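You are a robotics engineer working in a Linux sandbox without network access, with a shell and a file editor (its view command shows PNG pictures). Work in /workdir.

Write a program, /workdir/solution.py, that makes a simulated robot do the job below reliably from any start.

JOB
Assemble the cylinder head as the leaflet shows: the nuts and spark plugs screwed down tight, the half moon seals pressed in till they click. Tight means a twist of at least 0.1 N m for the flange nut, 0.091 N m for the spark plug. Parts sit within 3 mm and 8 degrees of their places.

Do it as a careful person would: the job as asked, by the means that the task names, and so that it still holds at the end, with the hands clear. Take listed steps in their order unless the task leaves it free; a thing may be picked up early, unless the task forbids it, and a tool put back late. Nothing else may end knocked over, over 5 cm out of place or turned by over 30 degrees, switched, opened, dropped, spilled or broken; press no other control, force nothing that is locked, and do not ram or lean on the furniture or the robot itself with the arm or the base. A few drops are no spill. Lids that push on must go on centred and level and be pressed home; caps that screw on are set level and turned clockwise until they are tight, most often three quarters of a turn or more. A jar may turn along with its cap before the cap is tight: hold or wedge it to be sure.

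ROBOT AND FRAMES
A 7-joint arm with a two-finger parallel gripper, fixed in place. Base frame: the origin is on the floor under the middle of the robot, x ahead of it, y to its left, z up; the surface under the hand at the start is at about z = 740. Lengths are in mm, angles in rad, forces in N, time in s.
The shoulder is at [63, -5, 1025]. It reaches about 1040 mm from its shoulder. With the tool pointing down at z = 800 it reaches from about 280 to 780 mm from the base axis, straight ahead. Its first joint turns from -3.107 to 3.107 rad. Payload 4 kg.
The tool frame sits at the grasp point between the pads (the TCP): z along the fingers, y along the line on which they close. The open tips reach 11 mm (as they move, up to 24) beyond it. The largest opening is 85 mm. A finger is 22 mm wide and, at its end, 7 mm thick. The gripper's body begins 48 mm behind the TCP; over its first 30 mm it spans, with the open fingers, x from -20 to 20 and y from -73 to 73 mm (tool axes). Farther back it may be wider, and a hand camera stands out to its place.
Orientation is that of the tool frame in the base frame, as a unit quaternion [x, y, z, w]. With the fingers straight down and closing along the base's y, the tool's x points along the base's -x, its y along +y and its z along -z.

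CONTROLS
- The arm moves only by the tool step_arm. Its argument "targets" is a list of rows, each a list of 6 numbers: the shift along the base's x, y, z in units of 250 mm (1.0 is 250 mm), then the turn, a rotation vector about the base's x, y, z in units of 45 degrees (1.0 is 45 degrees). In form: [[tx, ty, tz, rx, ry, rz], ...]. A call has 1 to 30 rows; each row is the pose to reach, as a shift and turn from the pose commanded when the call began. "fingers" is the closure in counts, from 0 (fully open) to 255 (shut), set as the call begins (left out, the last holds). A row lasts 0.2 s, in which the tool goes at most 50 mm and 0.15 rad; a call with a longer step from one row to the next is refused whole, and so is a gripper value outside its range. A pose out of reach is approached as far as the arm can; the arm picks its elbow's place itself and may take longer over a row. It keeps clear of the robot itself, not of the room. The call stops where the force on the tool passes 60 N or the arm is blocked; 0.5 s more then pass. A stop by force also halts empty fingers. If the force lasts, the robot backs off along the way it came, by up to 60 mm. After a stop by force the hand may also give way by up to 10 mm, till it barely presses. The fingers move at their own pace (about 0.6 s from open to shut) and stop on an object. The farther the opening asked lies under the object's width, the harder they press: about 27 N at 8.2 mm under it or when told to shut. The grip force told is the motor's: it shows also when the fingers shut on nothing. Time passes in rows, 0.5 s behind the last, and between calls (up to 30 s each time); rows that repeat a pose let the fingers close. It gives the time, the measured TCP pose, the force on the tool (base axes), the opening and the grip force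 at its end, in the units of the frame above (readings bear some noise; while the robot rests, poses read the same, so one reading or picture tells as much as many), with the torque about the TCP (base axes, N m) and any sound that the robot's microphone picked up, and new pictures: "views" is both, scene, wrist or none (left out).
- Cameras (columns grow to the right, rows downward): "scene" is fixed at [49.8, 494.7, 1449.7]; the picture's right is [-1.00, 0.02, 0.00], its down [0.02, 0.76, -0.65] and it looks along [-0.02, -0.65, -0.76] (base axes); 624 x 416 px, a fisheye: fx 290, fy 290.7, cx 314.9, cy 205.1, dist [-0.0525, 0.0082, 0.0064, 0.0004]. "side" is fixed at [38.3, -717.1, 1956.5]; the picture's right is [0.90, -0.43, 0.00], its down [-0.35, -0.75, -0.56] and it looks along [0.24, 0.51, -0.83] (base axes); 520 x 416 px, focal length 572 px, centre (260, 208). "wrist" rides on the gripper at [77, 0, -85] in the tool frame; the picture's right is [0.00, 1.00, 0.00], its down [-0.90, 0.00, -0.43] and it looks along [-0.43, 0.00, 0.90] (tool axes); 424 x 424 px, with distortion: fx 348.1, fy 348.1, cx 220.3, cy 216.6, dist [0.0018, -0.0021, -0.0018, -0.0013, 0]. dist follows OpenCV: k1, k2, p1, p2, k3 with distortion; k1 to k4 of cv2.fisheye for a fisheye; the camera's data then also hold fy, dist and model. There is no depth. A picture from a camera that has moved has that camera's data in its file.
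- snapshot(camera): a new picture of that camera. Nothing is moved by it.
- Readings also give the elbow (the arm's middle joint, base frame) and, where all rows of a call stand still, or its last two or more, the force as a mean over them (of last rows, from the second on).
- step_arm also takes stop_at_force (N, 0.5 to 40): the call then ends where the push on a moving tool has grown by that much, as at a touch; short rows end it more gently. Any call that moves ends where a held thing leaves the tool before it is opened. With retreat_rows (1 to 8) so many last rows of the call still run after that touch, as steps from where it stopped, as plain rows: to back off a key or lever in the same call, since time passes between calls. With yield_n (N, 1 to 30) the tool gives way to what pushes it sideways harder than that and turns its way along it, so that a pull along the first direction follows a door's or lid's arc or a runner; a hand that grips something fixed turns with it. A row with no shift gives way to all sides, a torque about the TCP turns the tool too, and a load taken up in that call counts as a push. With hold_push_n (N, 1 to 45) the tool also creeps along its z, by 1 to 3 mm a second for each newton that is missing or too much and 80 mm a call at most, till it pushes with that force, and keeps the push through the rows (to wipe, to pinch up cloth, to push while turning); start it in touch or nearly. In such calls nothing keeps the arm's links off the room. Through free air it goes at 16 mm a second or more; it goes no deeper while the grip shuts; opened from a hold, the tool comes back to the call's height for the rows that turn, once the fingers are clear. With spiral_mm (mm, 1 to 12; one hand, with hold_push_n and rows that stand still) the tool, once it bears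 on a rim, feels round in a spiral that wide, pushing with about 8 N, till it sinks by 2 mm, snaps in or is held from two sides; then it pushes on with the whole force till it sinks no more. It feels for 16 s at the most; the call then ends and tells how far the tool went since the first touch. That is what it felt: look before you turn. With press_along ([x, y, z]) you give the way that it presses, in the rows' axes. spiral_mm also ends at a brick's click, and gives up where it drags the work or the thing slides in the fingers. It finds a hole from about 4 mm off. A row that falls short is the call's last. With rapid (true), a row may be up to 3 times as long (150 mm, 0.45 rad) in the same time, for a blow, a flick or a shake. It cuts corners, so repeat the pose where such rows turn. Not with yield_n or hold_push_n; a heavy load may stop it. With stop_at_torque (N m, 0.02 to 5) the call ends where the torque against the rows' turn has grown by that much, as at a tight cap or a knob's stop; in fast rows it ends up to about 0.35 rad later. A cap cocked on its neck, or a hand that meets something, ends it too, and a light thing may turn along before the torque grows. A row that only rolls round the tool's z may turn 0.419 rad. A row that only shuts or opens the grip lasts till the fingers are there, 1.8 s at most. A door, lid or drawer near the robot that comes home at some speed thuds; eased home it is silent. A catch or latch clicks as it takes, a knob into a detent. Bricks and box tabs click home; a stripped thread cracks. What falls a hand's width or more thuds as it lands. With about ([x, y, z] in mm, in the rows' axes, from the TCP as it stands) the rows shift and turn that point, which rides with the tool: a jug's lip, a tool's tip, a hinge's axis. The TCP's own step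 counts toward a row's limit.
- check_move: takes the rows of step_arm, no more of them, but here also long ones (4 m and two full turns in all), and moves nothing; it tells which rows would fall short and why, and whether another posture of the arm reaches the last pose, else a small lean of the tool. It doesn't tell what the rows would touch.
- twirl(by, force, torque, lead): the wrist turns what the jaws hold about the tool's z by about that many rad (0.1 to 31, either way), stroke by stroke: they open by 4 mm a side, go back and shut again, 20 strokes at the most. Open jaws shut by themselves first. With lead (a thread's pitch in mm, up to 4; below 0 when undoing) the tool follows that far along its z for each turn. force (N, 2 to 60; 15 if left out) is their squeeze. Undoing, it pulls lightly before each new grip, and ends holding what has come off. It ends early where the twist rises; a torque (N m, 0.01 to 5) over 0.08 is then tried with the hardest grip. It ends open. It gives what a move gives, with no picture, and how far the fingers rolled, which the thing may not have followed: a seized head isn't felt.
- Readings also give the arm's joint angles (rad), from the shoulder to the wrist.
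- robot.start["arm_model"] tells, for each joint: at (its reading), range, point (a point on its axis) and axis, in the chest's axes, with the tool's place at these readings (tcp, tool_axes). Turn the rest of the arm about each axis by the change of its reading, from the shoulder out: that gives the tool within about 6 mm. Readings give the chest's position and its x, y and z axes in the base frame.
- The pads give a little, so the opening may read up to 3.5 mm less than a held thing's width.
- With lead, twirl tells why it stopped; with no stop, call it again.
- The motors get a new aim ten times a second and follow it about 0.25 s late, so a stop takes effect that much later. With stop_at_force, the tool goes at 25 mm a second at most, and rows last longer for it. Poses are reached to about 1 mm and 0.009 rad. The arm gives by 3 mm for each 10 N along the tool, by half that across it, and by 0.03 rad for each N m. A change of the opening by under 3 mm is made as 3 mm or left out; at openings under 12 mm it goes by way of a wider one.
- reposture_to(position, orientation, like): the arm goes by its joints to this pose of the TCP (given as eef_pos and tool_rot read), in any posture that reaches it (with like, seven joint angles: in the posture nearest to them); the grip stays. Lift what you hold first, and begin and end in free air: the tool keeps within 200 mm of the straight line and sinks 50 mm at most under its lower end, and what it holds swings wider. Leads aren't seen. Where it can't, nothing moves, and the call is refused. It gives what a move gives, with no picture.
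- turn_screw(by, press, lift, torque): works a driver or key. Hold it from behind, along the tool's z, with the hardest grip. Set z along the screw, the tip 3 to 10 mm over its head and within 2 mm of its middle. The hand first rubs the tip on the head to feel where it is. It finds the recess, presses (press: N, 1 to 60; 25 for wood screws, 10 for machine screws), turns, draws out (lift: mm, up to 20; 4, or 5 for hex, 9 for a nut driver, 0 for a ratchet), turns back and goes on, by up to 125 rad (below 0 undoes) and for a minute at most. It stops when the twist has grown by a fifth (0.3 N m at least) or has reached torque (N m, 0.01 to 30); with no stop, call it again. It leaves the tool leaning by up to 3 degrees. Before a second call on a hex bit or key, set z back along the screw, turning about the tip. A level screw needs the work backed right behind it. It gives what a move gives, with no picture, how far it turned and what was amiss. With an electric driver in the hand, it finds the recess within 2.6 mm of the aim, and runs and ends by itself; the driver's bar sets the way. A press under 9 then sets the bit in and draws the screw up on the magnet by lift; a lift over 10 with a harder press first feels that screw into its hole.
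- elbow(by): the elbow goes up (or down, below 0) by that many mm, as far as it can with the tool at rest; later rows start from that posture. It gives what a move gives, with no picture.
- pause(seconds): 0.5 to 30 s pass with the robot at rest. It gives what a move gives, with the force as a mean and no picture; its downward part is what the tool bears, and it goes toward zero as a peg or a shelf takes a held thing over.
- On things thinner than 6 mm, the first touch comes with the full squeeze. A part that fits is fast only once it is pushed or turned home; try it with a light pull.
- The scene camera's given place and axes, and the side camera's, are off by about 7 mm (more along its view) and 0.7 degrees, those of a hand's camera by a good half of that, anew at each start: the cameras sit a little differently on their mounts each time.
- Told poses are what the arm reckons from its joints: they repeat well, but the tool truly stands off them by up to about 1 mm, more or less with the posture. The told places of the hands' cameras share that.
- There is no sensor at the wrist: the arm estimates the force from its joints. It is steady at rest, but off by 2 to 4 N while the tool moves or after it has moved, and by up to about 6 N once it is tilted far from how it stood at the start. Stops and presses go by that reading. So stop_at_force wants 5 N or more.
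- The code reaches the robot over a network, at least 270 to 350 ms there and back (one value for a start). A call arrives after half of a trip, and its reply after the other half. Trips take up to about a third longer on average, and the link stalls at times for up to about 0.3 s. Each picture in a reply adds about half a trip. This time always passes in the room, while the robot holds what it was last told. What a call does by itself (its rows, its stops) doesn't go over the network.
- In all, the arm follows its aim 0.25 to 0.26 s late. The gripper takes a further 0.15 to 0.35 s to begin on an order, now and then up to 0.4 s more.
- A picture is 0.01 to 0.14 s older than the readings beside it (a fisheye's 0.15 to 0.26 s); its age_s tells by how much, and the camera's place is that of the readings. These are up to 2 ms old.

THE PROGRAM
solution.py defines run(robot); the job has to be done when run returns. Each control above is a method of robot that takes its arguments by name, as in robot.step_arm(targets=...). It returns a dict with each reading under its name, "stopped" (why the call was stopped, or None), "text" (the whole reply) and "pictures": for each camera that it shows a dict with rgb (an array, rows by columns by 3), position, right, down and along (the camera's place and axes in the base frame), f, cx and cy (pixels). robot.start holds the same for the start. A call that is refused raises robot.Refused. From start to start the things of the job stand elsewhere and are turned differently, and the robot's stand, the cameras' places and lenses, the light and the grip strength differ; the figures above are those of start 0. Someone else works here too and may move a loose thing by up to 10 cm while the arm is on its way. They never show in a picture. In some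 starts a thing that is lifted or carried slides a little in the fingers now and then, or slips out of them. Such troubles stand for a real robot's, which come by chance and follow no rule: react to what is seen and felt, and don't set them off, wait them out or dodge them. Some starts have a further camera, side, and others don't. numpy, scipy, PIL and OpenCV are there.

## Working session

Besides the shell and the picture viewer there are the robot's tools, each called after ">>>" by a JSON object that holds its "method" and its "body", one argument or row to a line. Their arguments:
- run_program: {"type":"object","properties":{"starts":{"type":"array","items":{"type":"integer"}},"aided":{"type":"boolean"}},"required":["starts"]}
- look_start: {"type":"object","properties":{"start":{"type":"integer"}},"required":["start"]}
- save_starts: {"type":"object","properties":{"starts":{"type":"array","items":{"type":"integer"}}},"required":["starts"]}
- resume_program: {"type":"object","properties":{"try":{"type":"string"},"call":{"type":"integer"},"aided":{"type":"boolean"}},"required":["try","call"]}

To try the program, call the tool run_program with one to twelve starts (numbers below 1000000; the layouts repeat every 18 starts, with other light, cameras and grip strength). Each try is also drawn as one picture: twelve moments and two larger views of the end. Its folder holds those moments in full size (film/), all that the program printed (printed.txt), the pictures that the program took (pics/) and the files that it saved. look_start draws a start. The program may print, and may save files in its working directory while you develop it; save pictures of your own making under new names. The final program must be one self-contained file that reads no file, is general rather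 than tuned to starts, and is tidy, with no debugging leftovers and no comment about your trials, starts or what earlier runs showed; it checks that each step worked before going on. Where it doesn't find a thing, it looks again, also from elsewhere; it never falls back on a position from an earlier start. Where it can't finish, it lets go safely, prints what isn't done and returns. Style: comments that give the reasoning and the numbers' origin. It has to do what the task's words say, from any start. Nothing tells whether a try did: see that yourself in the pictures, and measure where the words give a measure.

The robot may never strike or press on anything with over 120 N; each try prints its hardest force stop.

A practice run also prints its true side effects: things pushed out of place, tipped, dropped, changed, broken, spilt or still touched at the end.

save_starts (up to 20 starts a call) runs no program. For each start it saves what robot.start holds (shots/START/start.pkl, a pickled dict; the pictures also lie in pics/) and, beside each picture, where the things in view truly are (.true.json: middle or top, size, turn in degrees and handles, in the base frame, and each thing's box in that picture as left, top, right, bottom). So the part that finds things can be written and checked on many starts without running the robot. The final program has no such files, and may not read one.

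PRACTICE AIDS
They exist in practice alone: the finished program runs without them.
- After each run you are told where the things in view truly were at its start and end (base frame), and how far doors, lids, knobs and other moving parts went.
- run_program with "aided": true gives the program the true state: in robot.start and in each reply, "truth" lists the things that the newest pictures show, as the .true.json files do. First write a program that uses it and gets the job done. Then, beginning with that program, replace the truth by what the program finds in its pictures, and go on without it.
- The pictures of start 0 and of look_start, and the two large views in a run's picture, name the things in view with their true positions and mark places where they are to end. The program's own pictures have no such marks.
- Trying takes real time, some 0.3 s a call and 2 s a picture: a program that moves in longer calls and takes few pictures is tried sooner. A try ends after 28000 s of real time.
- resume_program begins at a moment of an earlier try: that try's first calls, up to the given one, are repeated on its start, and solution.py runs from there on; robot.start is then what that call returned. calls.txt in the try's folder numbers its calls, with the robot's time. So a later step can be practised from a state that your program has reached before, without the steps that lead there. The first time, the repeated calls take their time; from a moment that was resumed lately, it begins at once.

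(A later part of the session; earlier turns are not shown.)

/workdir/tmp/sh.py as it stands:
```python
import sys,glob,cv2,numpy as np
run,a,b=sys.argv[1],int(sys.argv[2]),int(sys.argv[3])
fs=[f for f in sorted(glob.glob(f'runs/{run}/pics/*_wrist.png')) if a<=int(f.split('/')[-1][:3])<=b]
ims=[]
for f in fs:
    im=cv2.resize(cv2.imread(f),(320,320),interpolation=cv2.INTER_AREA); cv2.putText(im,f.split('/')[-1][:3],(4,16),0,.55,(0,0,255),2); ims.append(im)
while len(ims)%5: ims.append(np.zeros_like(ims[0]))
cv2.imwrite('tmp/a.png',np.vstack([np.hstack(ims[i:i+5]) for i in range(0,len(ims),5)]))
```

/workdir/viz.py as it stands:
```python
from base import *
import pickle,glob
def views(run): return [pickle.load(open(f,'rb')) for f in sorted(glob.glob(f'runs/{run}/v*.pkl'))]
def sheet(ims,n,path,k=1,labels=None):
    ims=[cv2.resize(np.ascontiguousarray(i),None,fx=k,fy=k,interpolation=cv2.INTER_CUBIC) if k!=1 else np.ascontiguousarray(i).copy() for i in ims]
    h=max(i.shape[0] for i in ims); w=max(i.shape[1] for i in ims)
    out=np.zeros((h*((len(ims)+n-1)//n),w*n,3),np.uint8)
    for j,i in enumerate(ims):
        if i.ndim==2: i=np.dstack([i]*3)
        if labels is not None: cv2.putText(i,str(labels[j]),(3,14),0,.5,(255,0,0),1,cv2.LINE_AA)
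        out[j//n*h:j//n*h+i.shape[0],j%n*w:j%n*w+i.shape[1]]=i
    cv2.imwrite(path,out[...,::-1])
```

View /workdir/tmp/a.png

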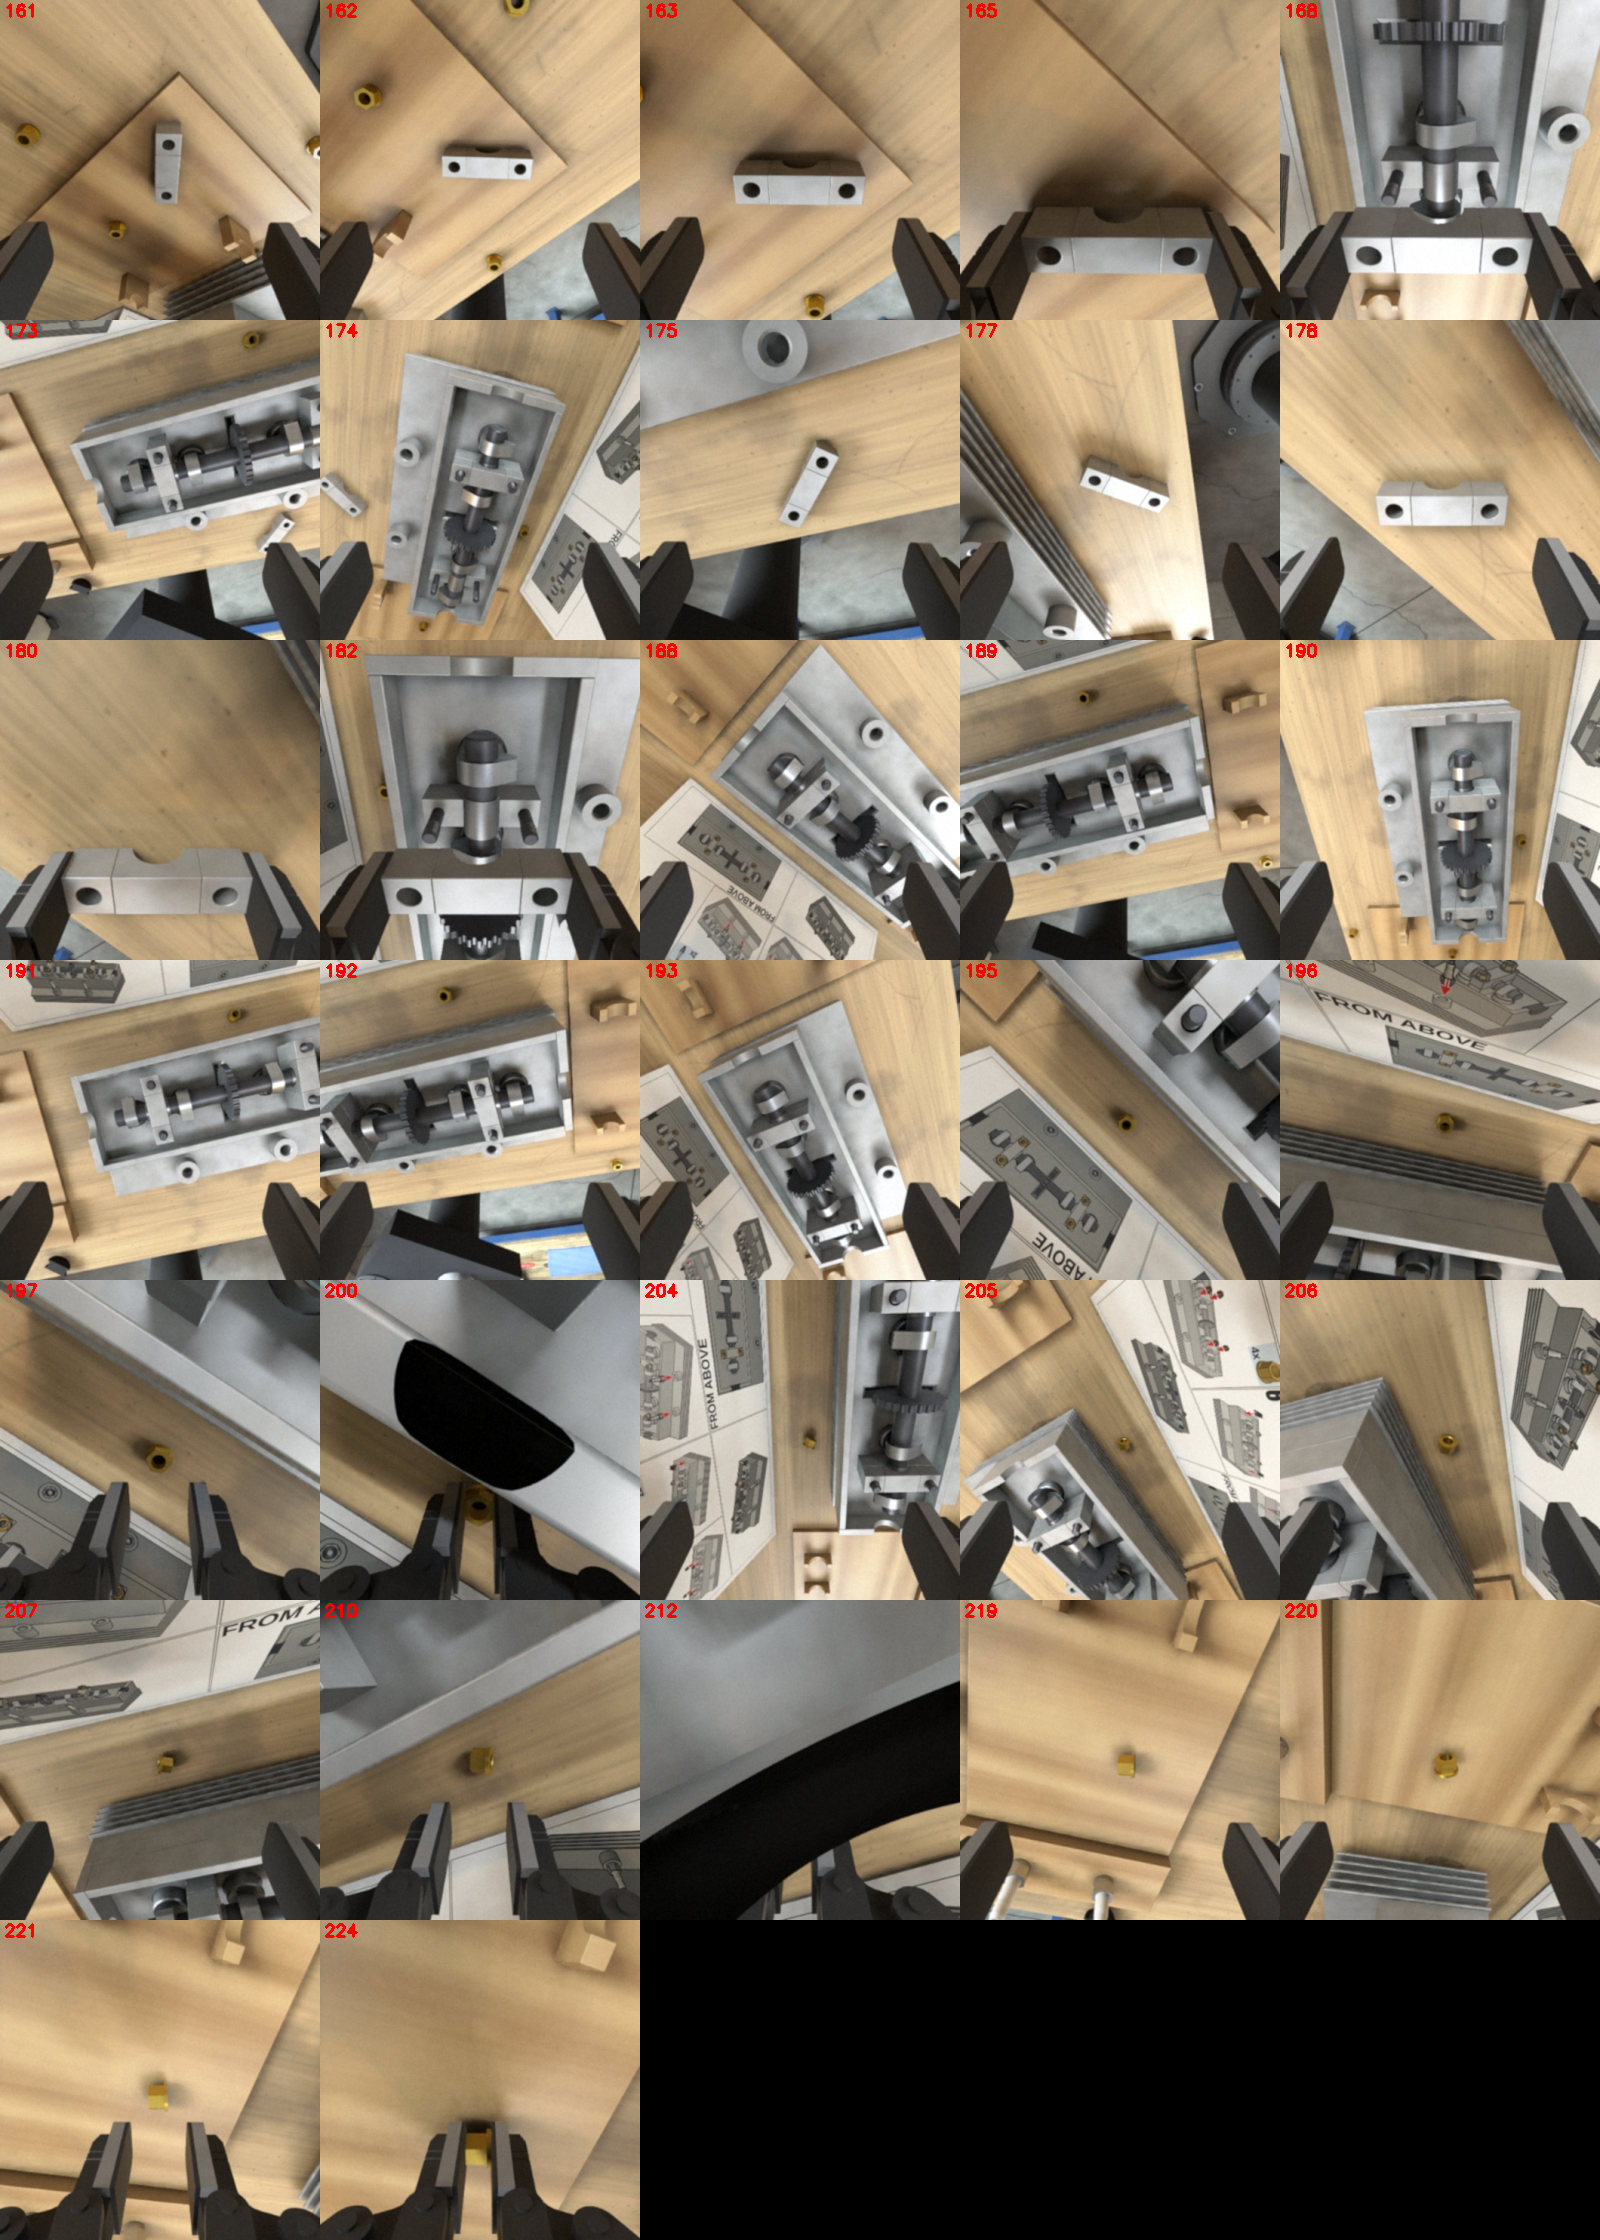

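```bash
cd /workdir && ./py tmp/sh.py 052_start1024 230 331
```

```text
(no output)
```

View /workdir/tmp/a.png

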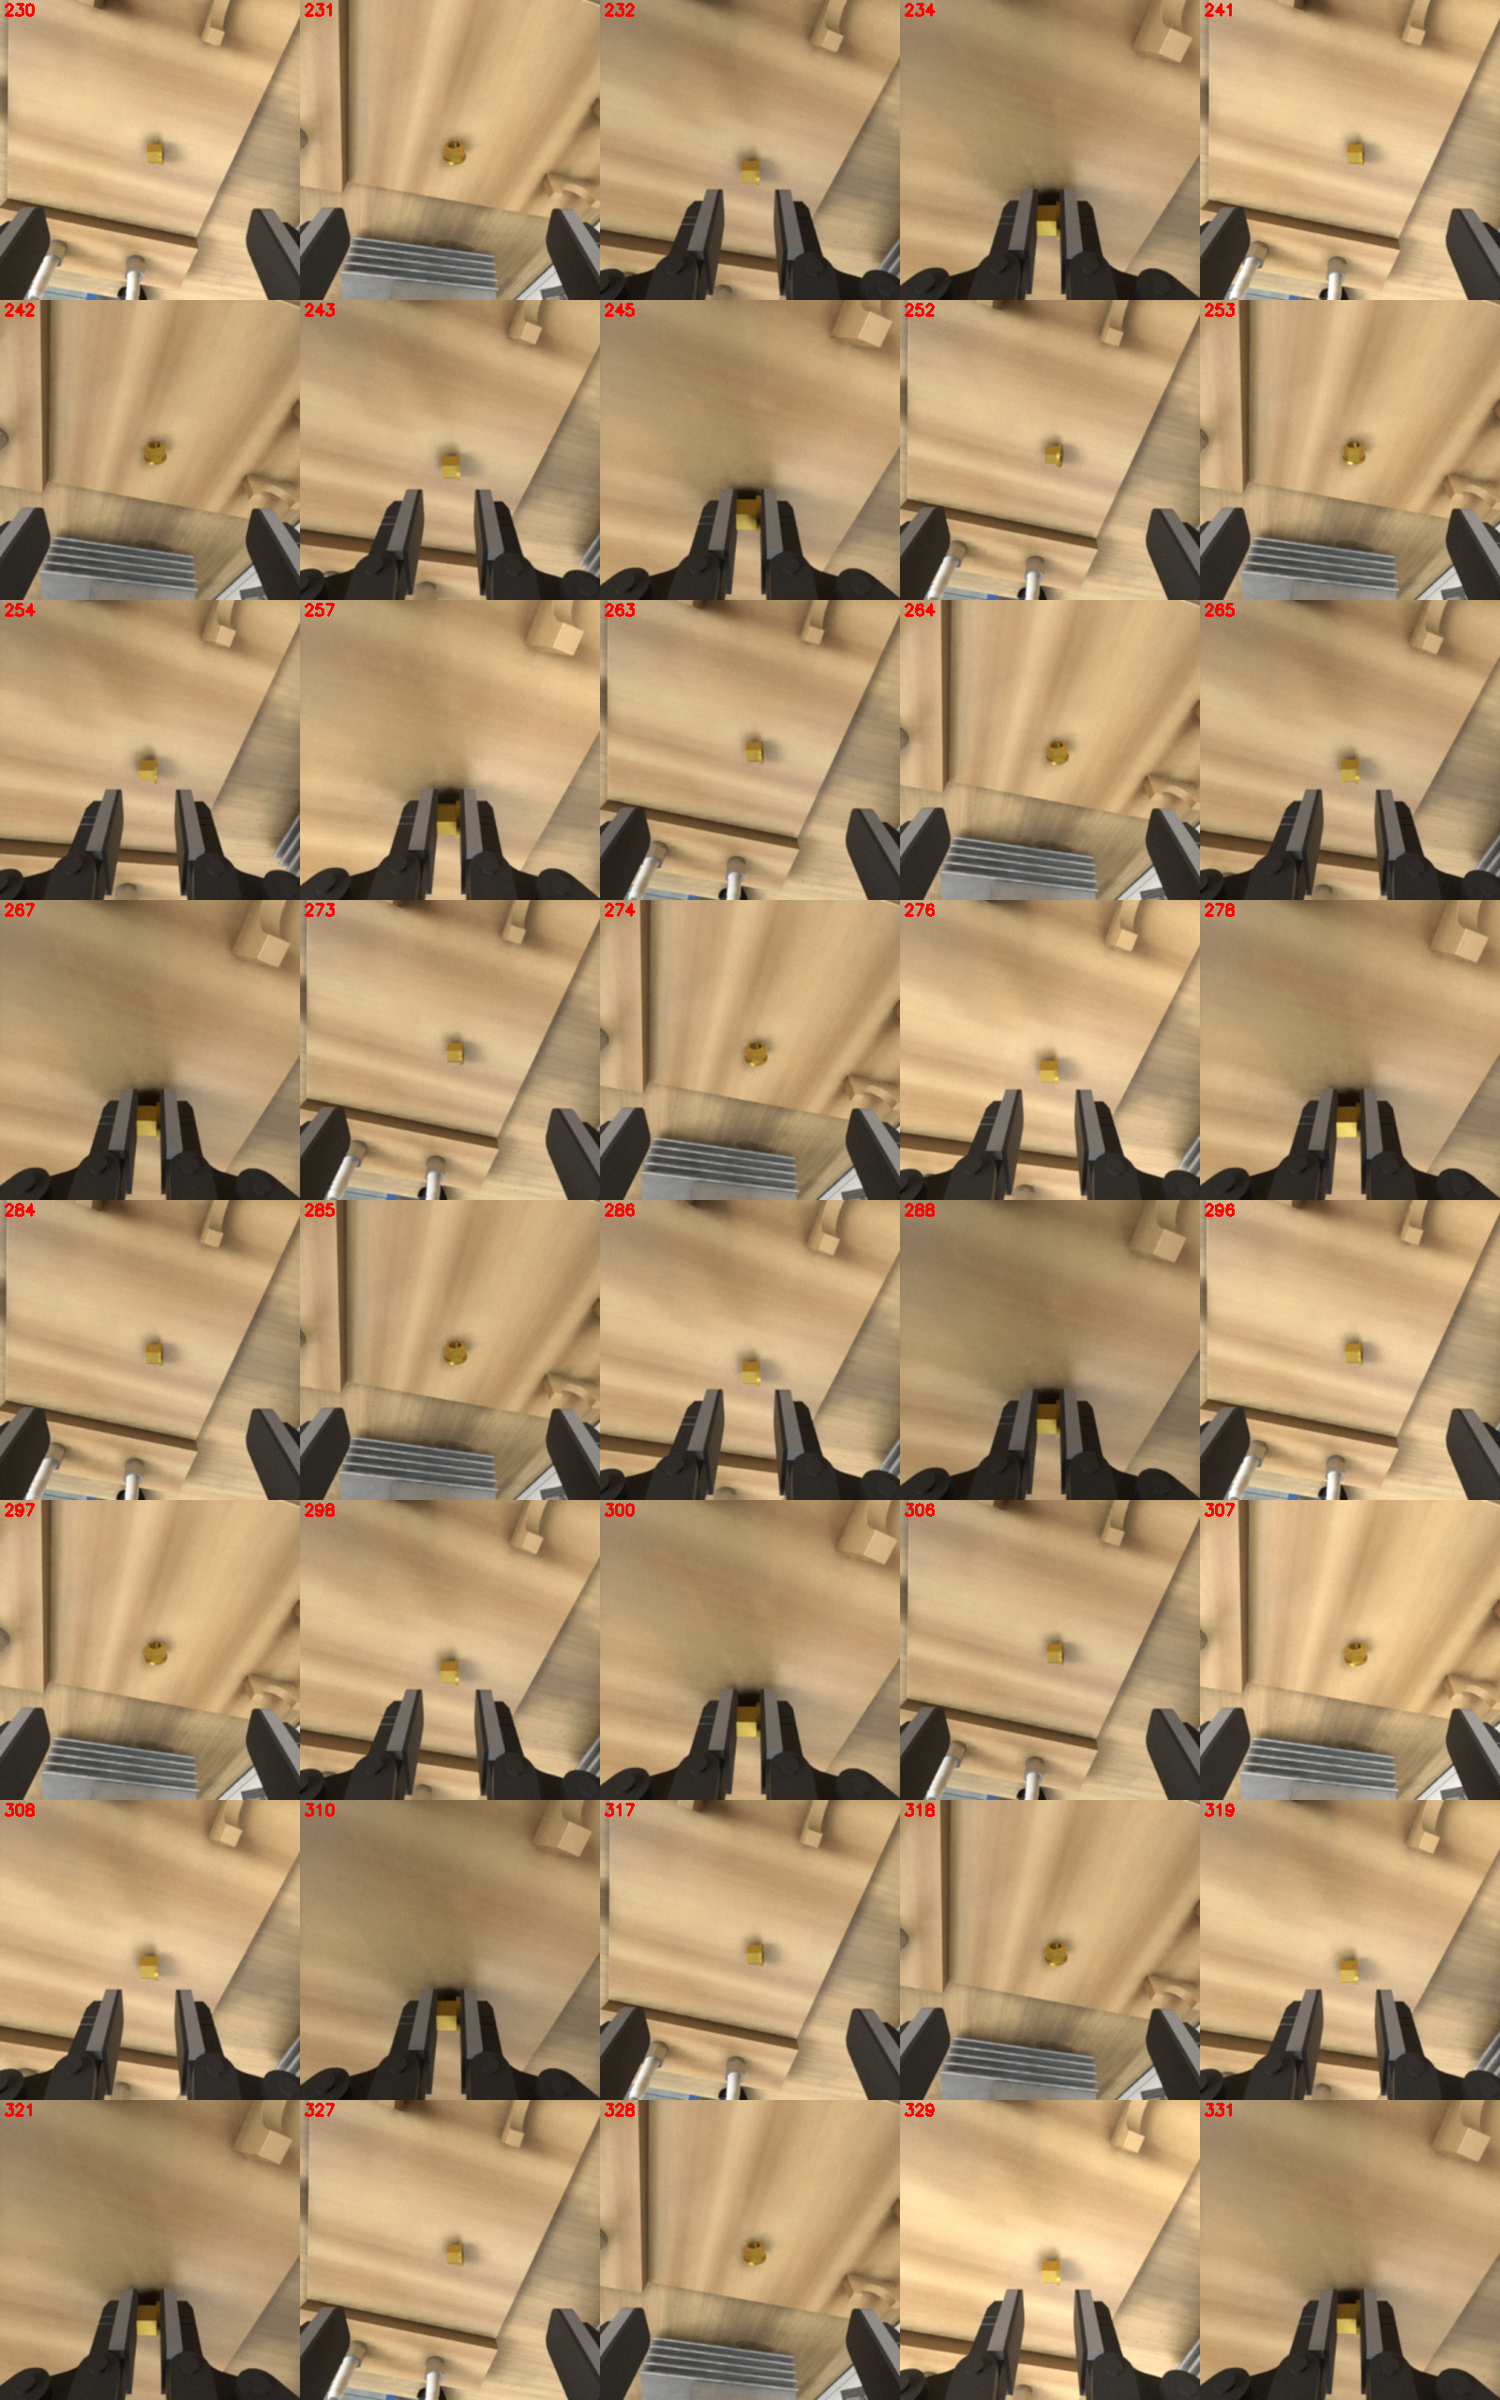

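```bash
cd /workdir && cat exp/dev.py 2>/dev/null || cat dev.py; cat exp/trace.py; ls exp; grep -l "restag" exp/*.py
```

```text
import pickle,glob,time
from lib import *
from viz import sheet,views as raw
np.set_printoptions(precision=2,suppress=True,linewidth=200)
def runname(s): return f'006_start{s}' if s<9 else f'007_start{s}'
def toolof(v): return pose(v['eef_pos'],Rotation.from_quat(v['tool_rot']).as_matrix())
def load(run):
    R=[v for v in raw(run) if v.get('pictures')]
    m=Mount(toolof(R[0]),R[0]['pictures']['wrist'])
    return R,[View(v['pictures']['wrist'],toolof(v),v['grip_width'],m) for v in R]
def truths(s):
    out={}
    for f in glob.glob(f'/workdir/shots/{s}/pics/*.true.json'):
        import json; j=json.load(open(f))
        for t in (j if isinstance(j,list) else j['things']): out[(t['name'],tuple(t['centre']))]=t
    return list(out.values())
def headpose(t): return pose([*t['centre'][:2],740],rot(Z*rad(t['yaw'])))@pose([0,23.5,0])
def draw(view,things,z=2,crop=None,at=None,blockers=()):
    im=view.rgb; o=np.zeros(2)
    if crop:
        c=np.clip(view.project(things[0][1][:3,3] if at is None else at).astype(int),crop,424-crop); im=im[c[1]-crop:c[1]+crop,c[0]-crop:c[0]+crop]; o=c-crop
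    im=cv2.resize(im,None,fx=z,fy=z,interpolation=cv2.INTER_CUBIC)
    for k,(sh,T) in enumerate(things):
        for u in view.outline(sh,T,blockers)[1]-o: cv2.circle(im,tuple(np.round(((u+.5)*z-.5)*16).astype(int)),13,[(255,0,0),(0,255,0),(0,128,255)][k%3],-1,cv2.LINE_AA,4)
    return im
def show(T): return np.r_[T[:3,3],np.degrees(Rotation.from_matrix(T[:3,:3]).as_euler('xyz'))]
NAMES={'bucket tappet':TAPPET,'cam bearing cap':CAP,'camshaft':CAMSHAFT,'flange nut':NUT,'half moon seal':SEAL,'spark plug':PLUG}
def survey(s):
    m,H,tr=pickle.load(open('tmp/cal.pkl','rb'))[s]; R,V=load(runname(s)); V[0].mount.T=m
    return V,H,tr
SH={s.name:s for s in (HEAD,LEAFLET,PLUG_BOARD,CAM_BOARD,*NAMES.values())}
def rec(run,n,m=None):
    """a traced picture: (reply, view)"""
    r=pickle.load(open(f'/workdir/runs/{run}/v{n:04d}.pkl','rb'))
    if m is None:
        m=Mount(toolof(r),r['pictures']['wrist']); m.T=r['mount']; m.wood=r['wood']
        if np.ndim(m.wood)==0: m.learn_wood([View(q['pictures']['wrist'],toolof(q),85,m) for q in [pickle.load(open(f'/workdir/runs/{run}/v{k:04d}.pkl','rb')) for k in numbers(run)[:6]]])
    return r,View(r['pictures']['wrist'],toolof(r),r['grip_width'],m)
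def numbers(run): return sorted(int(f[-8:-4]) for f in glob.glob(f'/workdir/runs/{run}/v[0-9][0-9][0-9][0-9].pkl'))
def things(r): return [Thing(SH[n],T,k) for n,T,k in r['things']]
def trueof(r,shape,p):
    L=[t for t in r.get('truth',[]) if NAMES.get(t['name']) is shape]
    return min(L,key=lambda t:norm(t['centre']-p)) if L else None
def replay(run,n):
    """the scene as the program knew it at picture n: (reply, view, scene, planner)"""
    r,v=rec(run,n); th=things(r)
    p=Plan.__new__(Plan); p.views=[]; p.cells=np.moveaxis(np.indices(p.SIZE),0,-1)*p.CELL+p.CORNER
    p.edges,p.__dict__['bare']=pickle.load(open(f'/workdir/runs/{run}/plan.pkl','rb'))
    sc=Scene(p,th[0]); k=1
    if 'fitted' in r: sc.fitted=[(SH[n],T) for n,T in r['fitted']]; k+=len(sc.fitted); sc.losses=r['losses']
    while 'fitted' not in r and k<len(th) and k<=len(STEPS) and th[k].shape is STEPS[k-1][0] and norm(apply(th[0].T,STEPS[k-1][1][:3,3])-th[k].at)<4: sc.fitted.append(STEPS[k-1]); k+=1
    sc.furniture=[t for t in th[k:] if t.shape in (LEAFLET,*BOARDS)]; sc.loose=[t for t in th[k:] if t not in sc.furniture]
    return r,v,sc,Planner(sc,v.mount)

# ---- development tracing
import pickle as _pk, builtins as _b, traceback as _tb, time as _time, sys as _sys
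np.set_printoptions(precision=2,suppress=True,linewidth=220)
_S=dict(n=0,job=None,clock=0,truth={})
_STD=('clock','eef_pos','tool_rot','ft_force','ft_torque','grip_width','gripper_force','joint angles','elbow',"joints allow a turn about the tool's z of",'chest position','chest axes')
_NAMES={'bucket tappet':TAPPET,'cam bearing cap':CAP,'camshaft':CAMSHAFT,'flange nut':NUT,'half moon seal':SEAL,'spark plug':PLUG,'cylinder head':HEAD}
def _log(*a):
    with open('log.txt','a') as f: _b.print(*a,file=f)
def print(*a):
    _log('!!',*a); _b.print(f"{_S['clock']:.0f}s #{_S['n']}",*a)
def _show(T): return np.r_[T[:3,3],np.degrees(Rotation.from_matrix(T[:3,:3]).as_euler('xyz'))].round(1)
def _true(shape,p):
    L=[t for t in _S.get('last',[]) if _NAMES.get(t['name']) is shape]
    if not L: return ''
    t=min(L,key=lambda t:norm(t['centre']-p)); return f"TRUE d={(np.array(t['centre'])-p).round(1)} yaw {t['yaw']} tilt {t['tilt']}"
class _Proxy:
    def __init__(s,r): s.r=r; s.start=r.start; s.Refused=r.Refused
    def __getattr__(s,name):
        def call(**k):
            if _S['clock']>_S.get('budget',3000): raise SystemError('dev budget')
            rep=getattr(s.r,name)(**k); _S['n']+=1; _S['clock']=rep['clock']; j=_S['job']
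            f=_sys._getframe(1); who=[]
            while f:
                if f.f_code.co_name not in('follow','drive','feel','slide','call','wrapped','run','assemble','install','<listcomp>','_run','<module>') and 'self' in f.f_locals and isinstance(f.f_locals['self'],Job): who.append(f.f_code.co_name)
                f=f.f_back
            extra=[l.split('; the commanded')[0] for l in rep['text'].split('\n') if l.split(':')[0] not in _STD and 'picture' not in l]
            T=pose(rep['eef_pos'],Rotation.from_quat(rep['tool_rot']).as_matrix()); tip=T[:3,3]+tip_reach(rep['grip_width'])*T[:3,2]
            H=j.scene.head.T if j and j.scene else np.eye(4)
            _log(f"#{_S['n']} {rep['clock']:.0f}s {'<'.join(who[:3])} {name if name!='step_arm' else len(k['targets'])}",{a:b for a,b in k.items() if a not in('targets','views')} or '',apply(inv(H),tip).round(1),'F',(rep['ft_force']@H[:3,:3]).round(1),'w',rep['grip_width'],'PIC' if rep.get('pictures') else '',*[e[:230] for e in extra])
            if rep.get('pictures'):
                _S['last']=rep.get('truth',[])
                _pk.dump(dict(rep,tag='<'.join(who[:3]),n=_S['n'],mount=j.mount.T,wood=j.mount.wood,fitted=[(s.name,T) for s,T in j.scene.fitted] if j.scene else [],losses=j.scene.losses if j.scene else [],held=j.held and (j.held.shape.name,j.held.T),things=[(t.shape.name,t.T,t.merit) for t in j.scene.things()] if j.scene else []),open(f"v{_S['n']:04d}.pkl",'wb'))
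            return rep
        return call
def _wrap(cls,name,after):
    f=getattr(cls,name)
    def wrapped(self,*a,**k):
        t=_time.process_time(); r=f(self,*a,**k); _log(f'   {name} ({_time.process_time()-t:.1f}s cpu):',*after(self,a,r)); return r
    setattr(cls,name,wrapped)
def _thing(t): return f'{t.shape.name} {_show(t.T)} m{t.merit:.2f} {_true(t.shape,t.at)}' if t else 'None'
_wrap(Job,'survey',lambda s,a,r:[_show(inv(s.mount.told)@s.mount.T)]+['\n      '+_thing(t) for t in s.scene.things()]+[_pk.dump((s.scene.plan.edges,s.scene.plan.bare),open('plan.pkl','wb')) or ''])
_wrap(Scene,'review',lambda s,a,r:['was',_thing(a[1]),'\n       now',_thing(r)])
_wrap(Scene,'scan',lambda s,a,r:[_thing(t) for t in r])
_wrap(Planner,'direct',lambda s,a,r:[r and (_show(r.g),r.opening)])
_wrap(Planner,'restaging',lambda s,a,r:[r and (_show(r.g),r.opening,r.cost,np.array(s.laying(a[0].shape,r)))])
_wrap(Planner,'dragging',lambda s,a,r:[r and (_show(r[0]),r[1])])
_wrap(Planner,'putting_down',lambda s,a,r:[r is not None and _show(r)])
_wrap(Job,'in_hand',lambda s,a,r:[_show(pose(r.at-s.held.at,r.T[:3,:3]@s.held.T[:3,:3].T)),f'm{r.merit:.2f}',_true(r.shape,apply(s.arm.T,s.held.at))])
_wrap(Job,'measure_head',lambda s,a,r:[_show(s.scene.head.T),_true(HEAD,apply(s.scene.head.T,[0,-23.5,62.5]))])
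_wrap(Scene,'seek',lambda s,a,r:[r])
_wrap(Scene,'changes',lambda s,a,r:[_thing(t) for t in r])
_wrap(Scene,'examine',lambda s,a,r:[a[1].name,r is not None and _show(inv(a[2])@r),np.round(getattr(s,'evidence',0),2),_true(a[1],apply(s.head.T,a[2][:3,3]))])
_Fit=Fit.__init__
def _fit(self,shape,T,views,*a,**k):
    _Fit(self,shape,T,views,*a,**k); who=_sys._getframe(1).f_code.co_name
    if who in _LOUD: _log(f'      fit {who} {shape.name} n{len(views)} d={_show(inv(T)@self.T)} m{self.match:.2f} seen{self.seen}')
_wrap(Scene,'puzzle_out',lambda s,a,r:[a[2],_thing(r)])
_LOUD=('reach_for','fit_head')
Fit.__init__=_fit
_init=Job.__init__
def _jinit(self,robot): _S['job']=self; _init(self,robot)
Job.__init__=_jinit
_run=run
def run(robot):
    try: _run(_Proxy(robot))
    except Exception: print(_tb.format_exc()[-900:])
    print('end')
__pycache__
common.py
dragtest.py
drop.py
e1.py
e2.py
e3.py
e4.py
e5.py
n1.py
n2.py
nutdrop.py
only_plug.py
only_tappet.py
replay.py
t14.py
t15.py
t16.py
t17.py
t18.py
t19.py
t30.py
t31.py
t32.py
t33.py
t34.py
t35.py
t40.py
t41.py
t42.py
t43.py
t44.py
t45.py
t46.py
t47.py
t48.py
t49.py
t50.py
t51.py
t52.py
t53.py
t54.py
t55.py
t56.py
t57.py
t58.py
t59.py
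t60.py
t61.py
t62.py
t63.py
t64.py
t65.py
t66.py
trace.py
walldrop.py
wind.py
wind2.py
exp/t15.py
exp/t42.py
exp/t43.py
exp/t44.py
exp/t59.py
exp/trace.py
```

```bash
cd /workdir && cat exp/t59.py; echo -----; cat exp/t44.py; echo -----; cat exp/nutdrop.py; echo ----; cat exp/drop.py
```

```text
# parts lying against the head, the boards: how often can the hand get at them?
import sys; sys.path.insert(0,'exp')
from dev import *
rng=np.random.default_rng(int(sys.argv[1])); N=int(sys.argv[2])
runs=sorted(glob.glob('runs/040_*'))+sorted(glob.glob('runs/041_*'))
shapes=[SH[s] for s in sys.argv[3].split(',')] if len(sys.argv)>3 else [TAPPET,CAP,NUT,SEAL,PLUG]
fails=[]
for shape in shapes:
    res=collections.Counter()
    for k in range(N):
        run=runs[rng.integers(len(runs))][5:]
        r,v,sc,pl=replay(run,numbers(run)[18])
        first=[s for s,_ in STEPS].index(shape); sc.fitted=STEPS[:first]
        sc.loose=[t for t in sc.loose if t.shape not in [s for s,_ in sc.fitted]]
        H=sc.head.T
        while True:
            tilt,_=shape.rests[rng.integers(min(len(shape.rests),3))]
            R=rot(Z*rng.uniform(0,6.3))@tilt
            if shape in (TAPPET,PLUG) and tilt[2,2]<.5 and rng.random()<.6: R=H[:3,:3]@rot(Z*(rng.integers(4)*np.pi/2+rng.normal()*.1))@tilt
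            if shape is PLUG and tilt[2,2]>.5: continue
            p=apply(H,[rng.uniform(-200,200),rng.uniform(-140,95),0])
            q=apply(inv(H),p); shelf=abs(q[0])<150 and -100<q[1]<-55
            z=TABLE+SHELF if shelf else max(sc.supports(p,0)[:1] or [TABLE])
            T=pose(p,R); T=shifted(T,Z*(z-shape.body.lowest(T)))
            part=Thing(shape,T); up=Thing(shape,shifted(T,Z*1.5))
            if overlap(up,sc.things())>0.2: continue
            walls=Body(HEAD.body.pieces[1:]) if shelf else HEAD.body
            if walls.gap(apply(inv(H)@T,shape.body.points)).min()<6: break
        sc.loose.append(part); t=time.time()
        how='direct' if pl.direct(part,STEPS[first][1],lambda g:True) else 'restage' if pl.restaging(part,lambda g:True) else 'drag' if pl.dragging(part) else 'NONE'
        res[how]+=1
        if how=='NONE': print('  ',shape.name,run,show(inv(H)@T).round(),'shelf'*int(shelf),flush=True); fails.append((run,shape.name,T))
    print(shape.name,dict(res),flush=True)
pickle.dump(fails,open(f'tmp/fails{sys.argv[1]}.pkl','wb'))
-----
from dev import *
import sys
# (run, portraits before, portraits now, close views)
for run,now,close in [('021_start14',[143,144,145,146],[147,148]),('020_start6',[31,32,33,34],[35,36]),('020_start6',[55,56,57,58],[59,60]),('020_start3',[30,31,32,33],[34,35]),('020_start0',[171,172,173,174],[175,176]),('019_start4',[75,76,77,78],[79,80])]:
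    r,v,sc,pl=replay(run,now[-1]); V=[rec(run,n,v.mount)[1] for n in now]
    B=[n for n in numbers(run) if 'portray' in rec(run,n,v.mount)[0]['tag'] and n<20][-4:]
    shape=PLUG if '019' in run else TAPPET
    marks=sc.changes(shape,sc.head.T,[rec(run,n,v.mount)[1] for n in B],V)
    H=inv(sc.head.T); tr=trueof(r,shape,marks[0].at)
    print(run,now[0],'true',apply(H,tr['centre']).round(),tr['tilt'],[(apply(H,m.at).round(),round(m.merit,2)) for m in marks])
    V=[rec(run,n,v.mount)[1] for n in close]
    for m in marks:
        t=sc.puzzle_out(shape,V,m.at); print('    ',show(H@t.T),'tilt',np.degrees(angle(t.T[:3,2],Z)).round(),round(t.merit,2))
        if t.merit>CLEAR:
            sc.loose.append(t); g=pl.direct(t,STEPS[0][1],lambda g:True); g2=g or pl.restaging(t,lambda g:True); w=None if g2 else pl.dragging(t)
            print('        ','direct' if g else ('restage',show(H@g2.T)) if g2 else w and ('drag',w[1]@sc.head.T[:3,:3])); break
-----
# ---- development: let go of a nut over the head on purpose, again and again, to practise the recovery
import random as _r
_N=dict(drops=0,reserve=[],most=6)
_S['budget']=4000
class _Done(BaseException): pass
def _nuts(job): return [(apply(inv(job.scene.head.T),t['centre']).round(),t['tilt']) for t in _S.get('last',[]) if t['name']=='flange nut']
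_credit=Scene.credit
def _credit2(self,thing,shape):
    if shape is NUT and any(norm(thing.at-p)<15 for p in _N['reserve']): return -np.inf
    return _credit(self,thing,shape)
Scene.credit=_credit2
_carry=Job.carry_to
def _carry_drop(self,seat):
    sh=self.held.shape
    if sh is not NUT: return _carry(self,seat)
    if _N['drops']: print('RECOVERED')
    else: _r.seed(int(self.scene.head.at[0]*1000)+_N.get('seed',0))
    if _N['drops']>=_N['most']: raise _Done
    _N['drops']+=1
    if not _N['reserve']: _N['reserve']=[t.at.copy() for t in self.scene.loose if t.shape is NUT]
    _,turned=self.planner.placing(sh,seat,self.grip)
    at=Z*0 if _r.random()<0.3 else np.array([_r.uniform(-140,140),_r.uniform(-45,45),0])-seat[:3,3]*[1,1,0]
    T=shifted(self.scene.head.T@shifted(turned,at+[_r.uniform(-1,1),_r.uniform(-1,1),0])@inv(self.held.T),Z*(STUD_TOP+_r.uniform(15,30)-sh.body.lowest(seat)))
    self.go(T); held=self.held; self.held=None
    self.jaws(30); self.jaws(0)
    self.lost=Thing(sh,self.arm.T@held.T)
    raise Trouble(f"DROPPED from {apply(inv(self.scene.head.T),self.lost.at).round()}")
Job.carry_to=_carry_drop
_near=Job.search_near
def _near2(self,lost):
    r=_near(self,lost); print('near',r,[n for n in _nuts(self) if norm(n[0][:2])<230]); return r
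Job.search_near=_near2
_install=Job.install
def _install_on(self,shape,seat):
    if shape is not NUT: return _install(self,shape,seat)
    for k in range(4):
        try:
            _install(self,shape,seat); print('FITTED'); self.scene.fitted.pop(); raise _Done
        except Stuck as e:
            print('STUCK',e)
            if self.held: self.withdraw(); self.held=None
            self.lost=None
            _N['reserve']=_N['reserve'][1:]+[t.at.copy() for t in self.scene.loose if t.shape is NUT and self.scene.on_head(t)]
            if k==1: break
    raise _Done
Job.install=_install_on
_run2=run
def run(robot):
    try: _run2(robot)
    except _Done: print('done')
----
# ---- development: let go of parts on purpose, to practise the recovery
import random as _r
DROP=dict(p=0.45,head=0.0,kinds=None,most=1)
_carry=Job.carry_to; _D={}
def _carry_drop(self,seat):
    sh=self.held.shape; key=(sh.name,tuple(seat[:3,3].round()))
    if 'seed' not in _D: _D['seed']=1; _r.seed(int(self.scene.head.at[0]*1000))
    if _D.get(key,0)<DROP['most'] and (DROP['kinds'] is None or sh.name in DROP['kinds']):
        _D[key]=_D.get(key,0)+1
        if _r.random()<(1 if sh is CAMSHAFT else DROP['p']):
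            _,turned=self.planner.placing(sh,seat,self.grip)
            T=shifted(self.scene.head.T@turned@inv(self.held.T),Z*(STUD_TOP+20-sh.body.lowest(seat)))
            path=self.planner.route(self.arm,T,self.arm.width,self.held)
            on=[HEAD.body.gap(apply(inv(self.scene.head.T),[[*(P@self.held.T)[:2,3],TABLE+20]]))[0]<0 for P in path]
            want=_r.random()<DROP['head']
            ks=[k for k in range(1,len(path)-3) if on[k]==want and (want or k<40)] or [1]
            k=_r.choice(ks)
            self.drive(path[:k]); held=self.held; self.held=None
            self.arm.follow(path[k:k+3],fingers=counts(self.grip.opening+10))
            self.lost=Thing(sh,self.arm.T@held.T)
            raise Trouble(f"DROPPED {sh.name} {'over head' if want else ''} from {self.lost.at.round()}")
    return _carry(self,seat)
Job.carry_to=_carry_drop

_S['budget']=9000
_install=Job.install
def _install_on(self,shape,seat):
    try: _install(self,shape,seat)
    except Stuck as e:
        print('STUCK',e)
        if self.held: self.withdraw(); self.held=None
Job.install=_install_on
```

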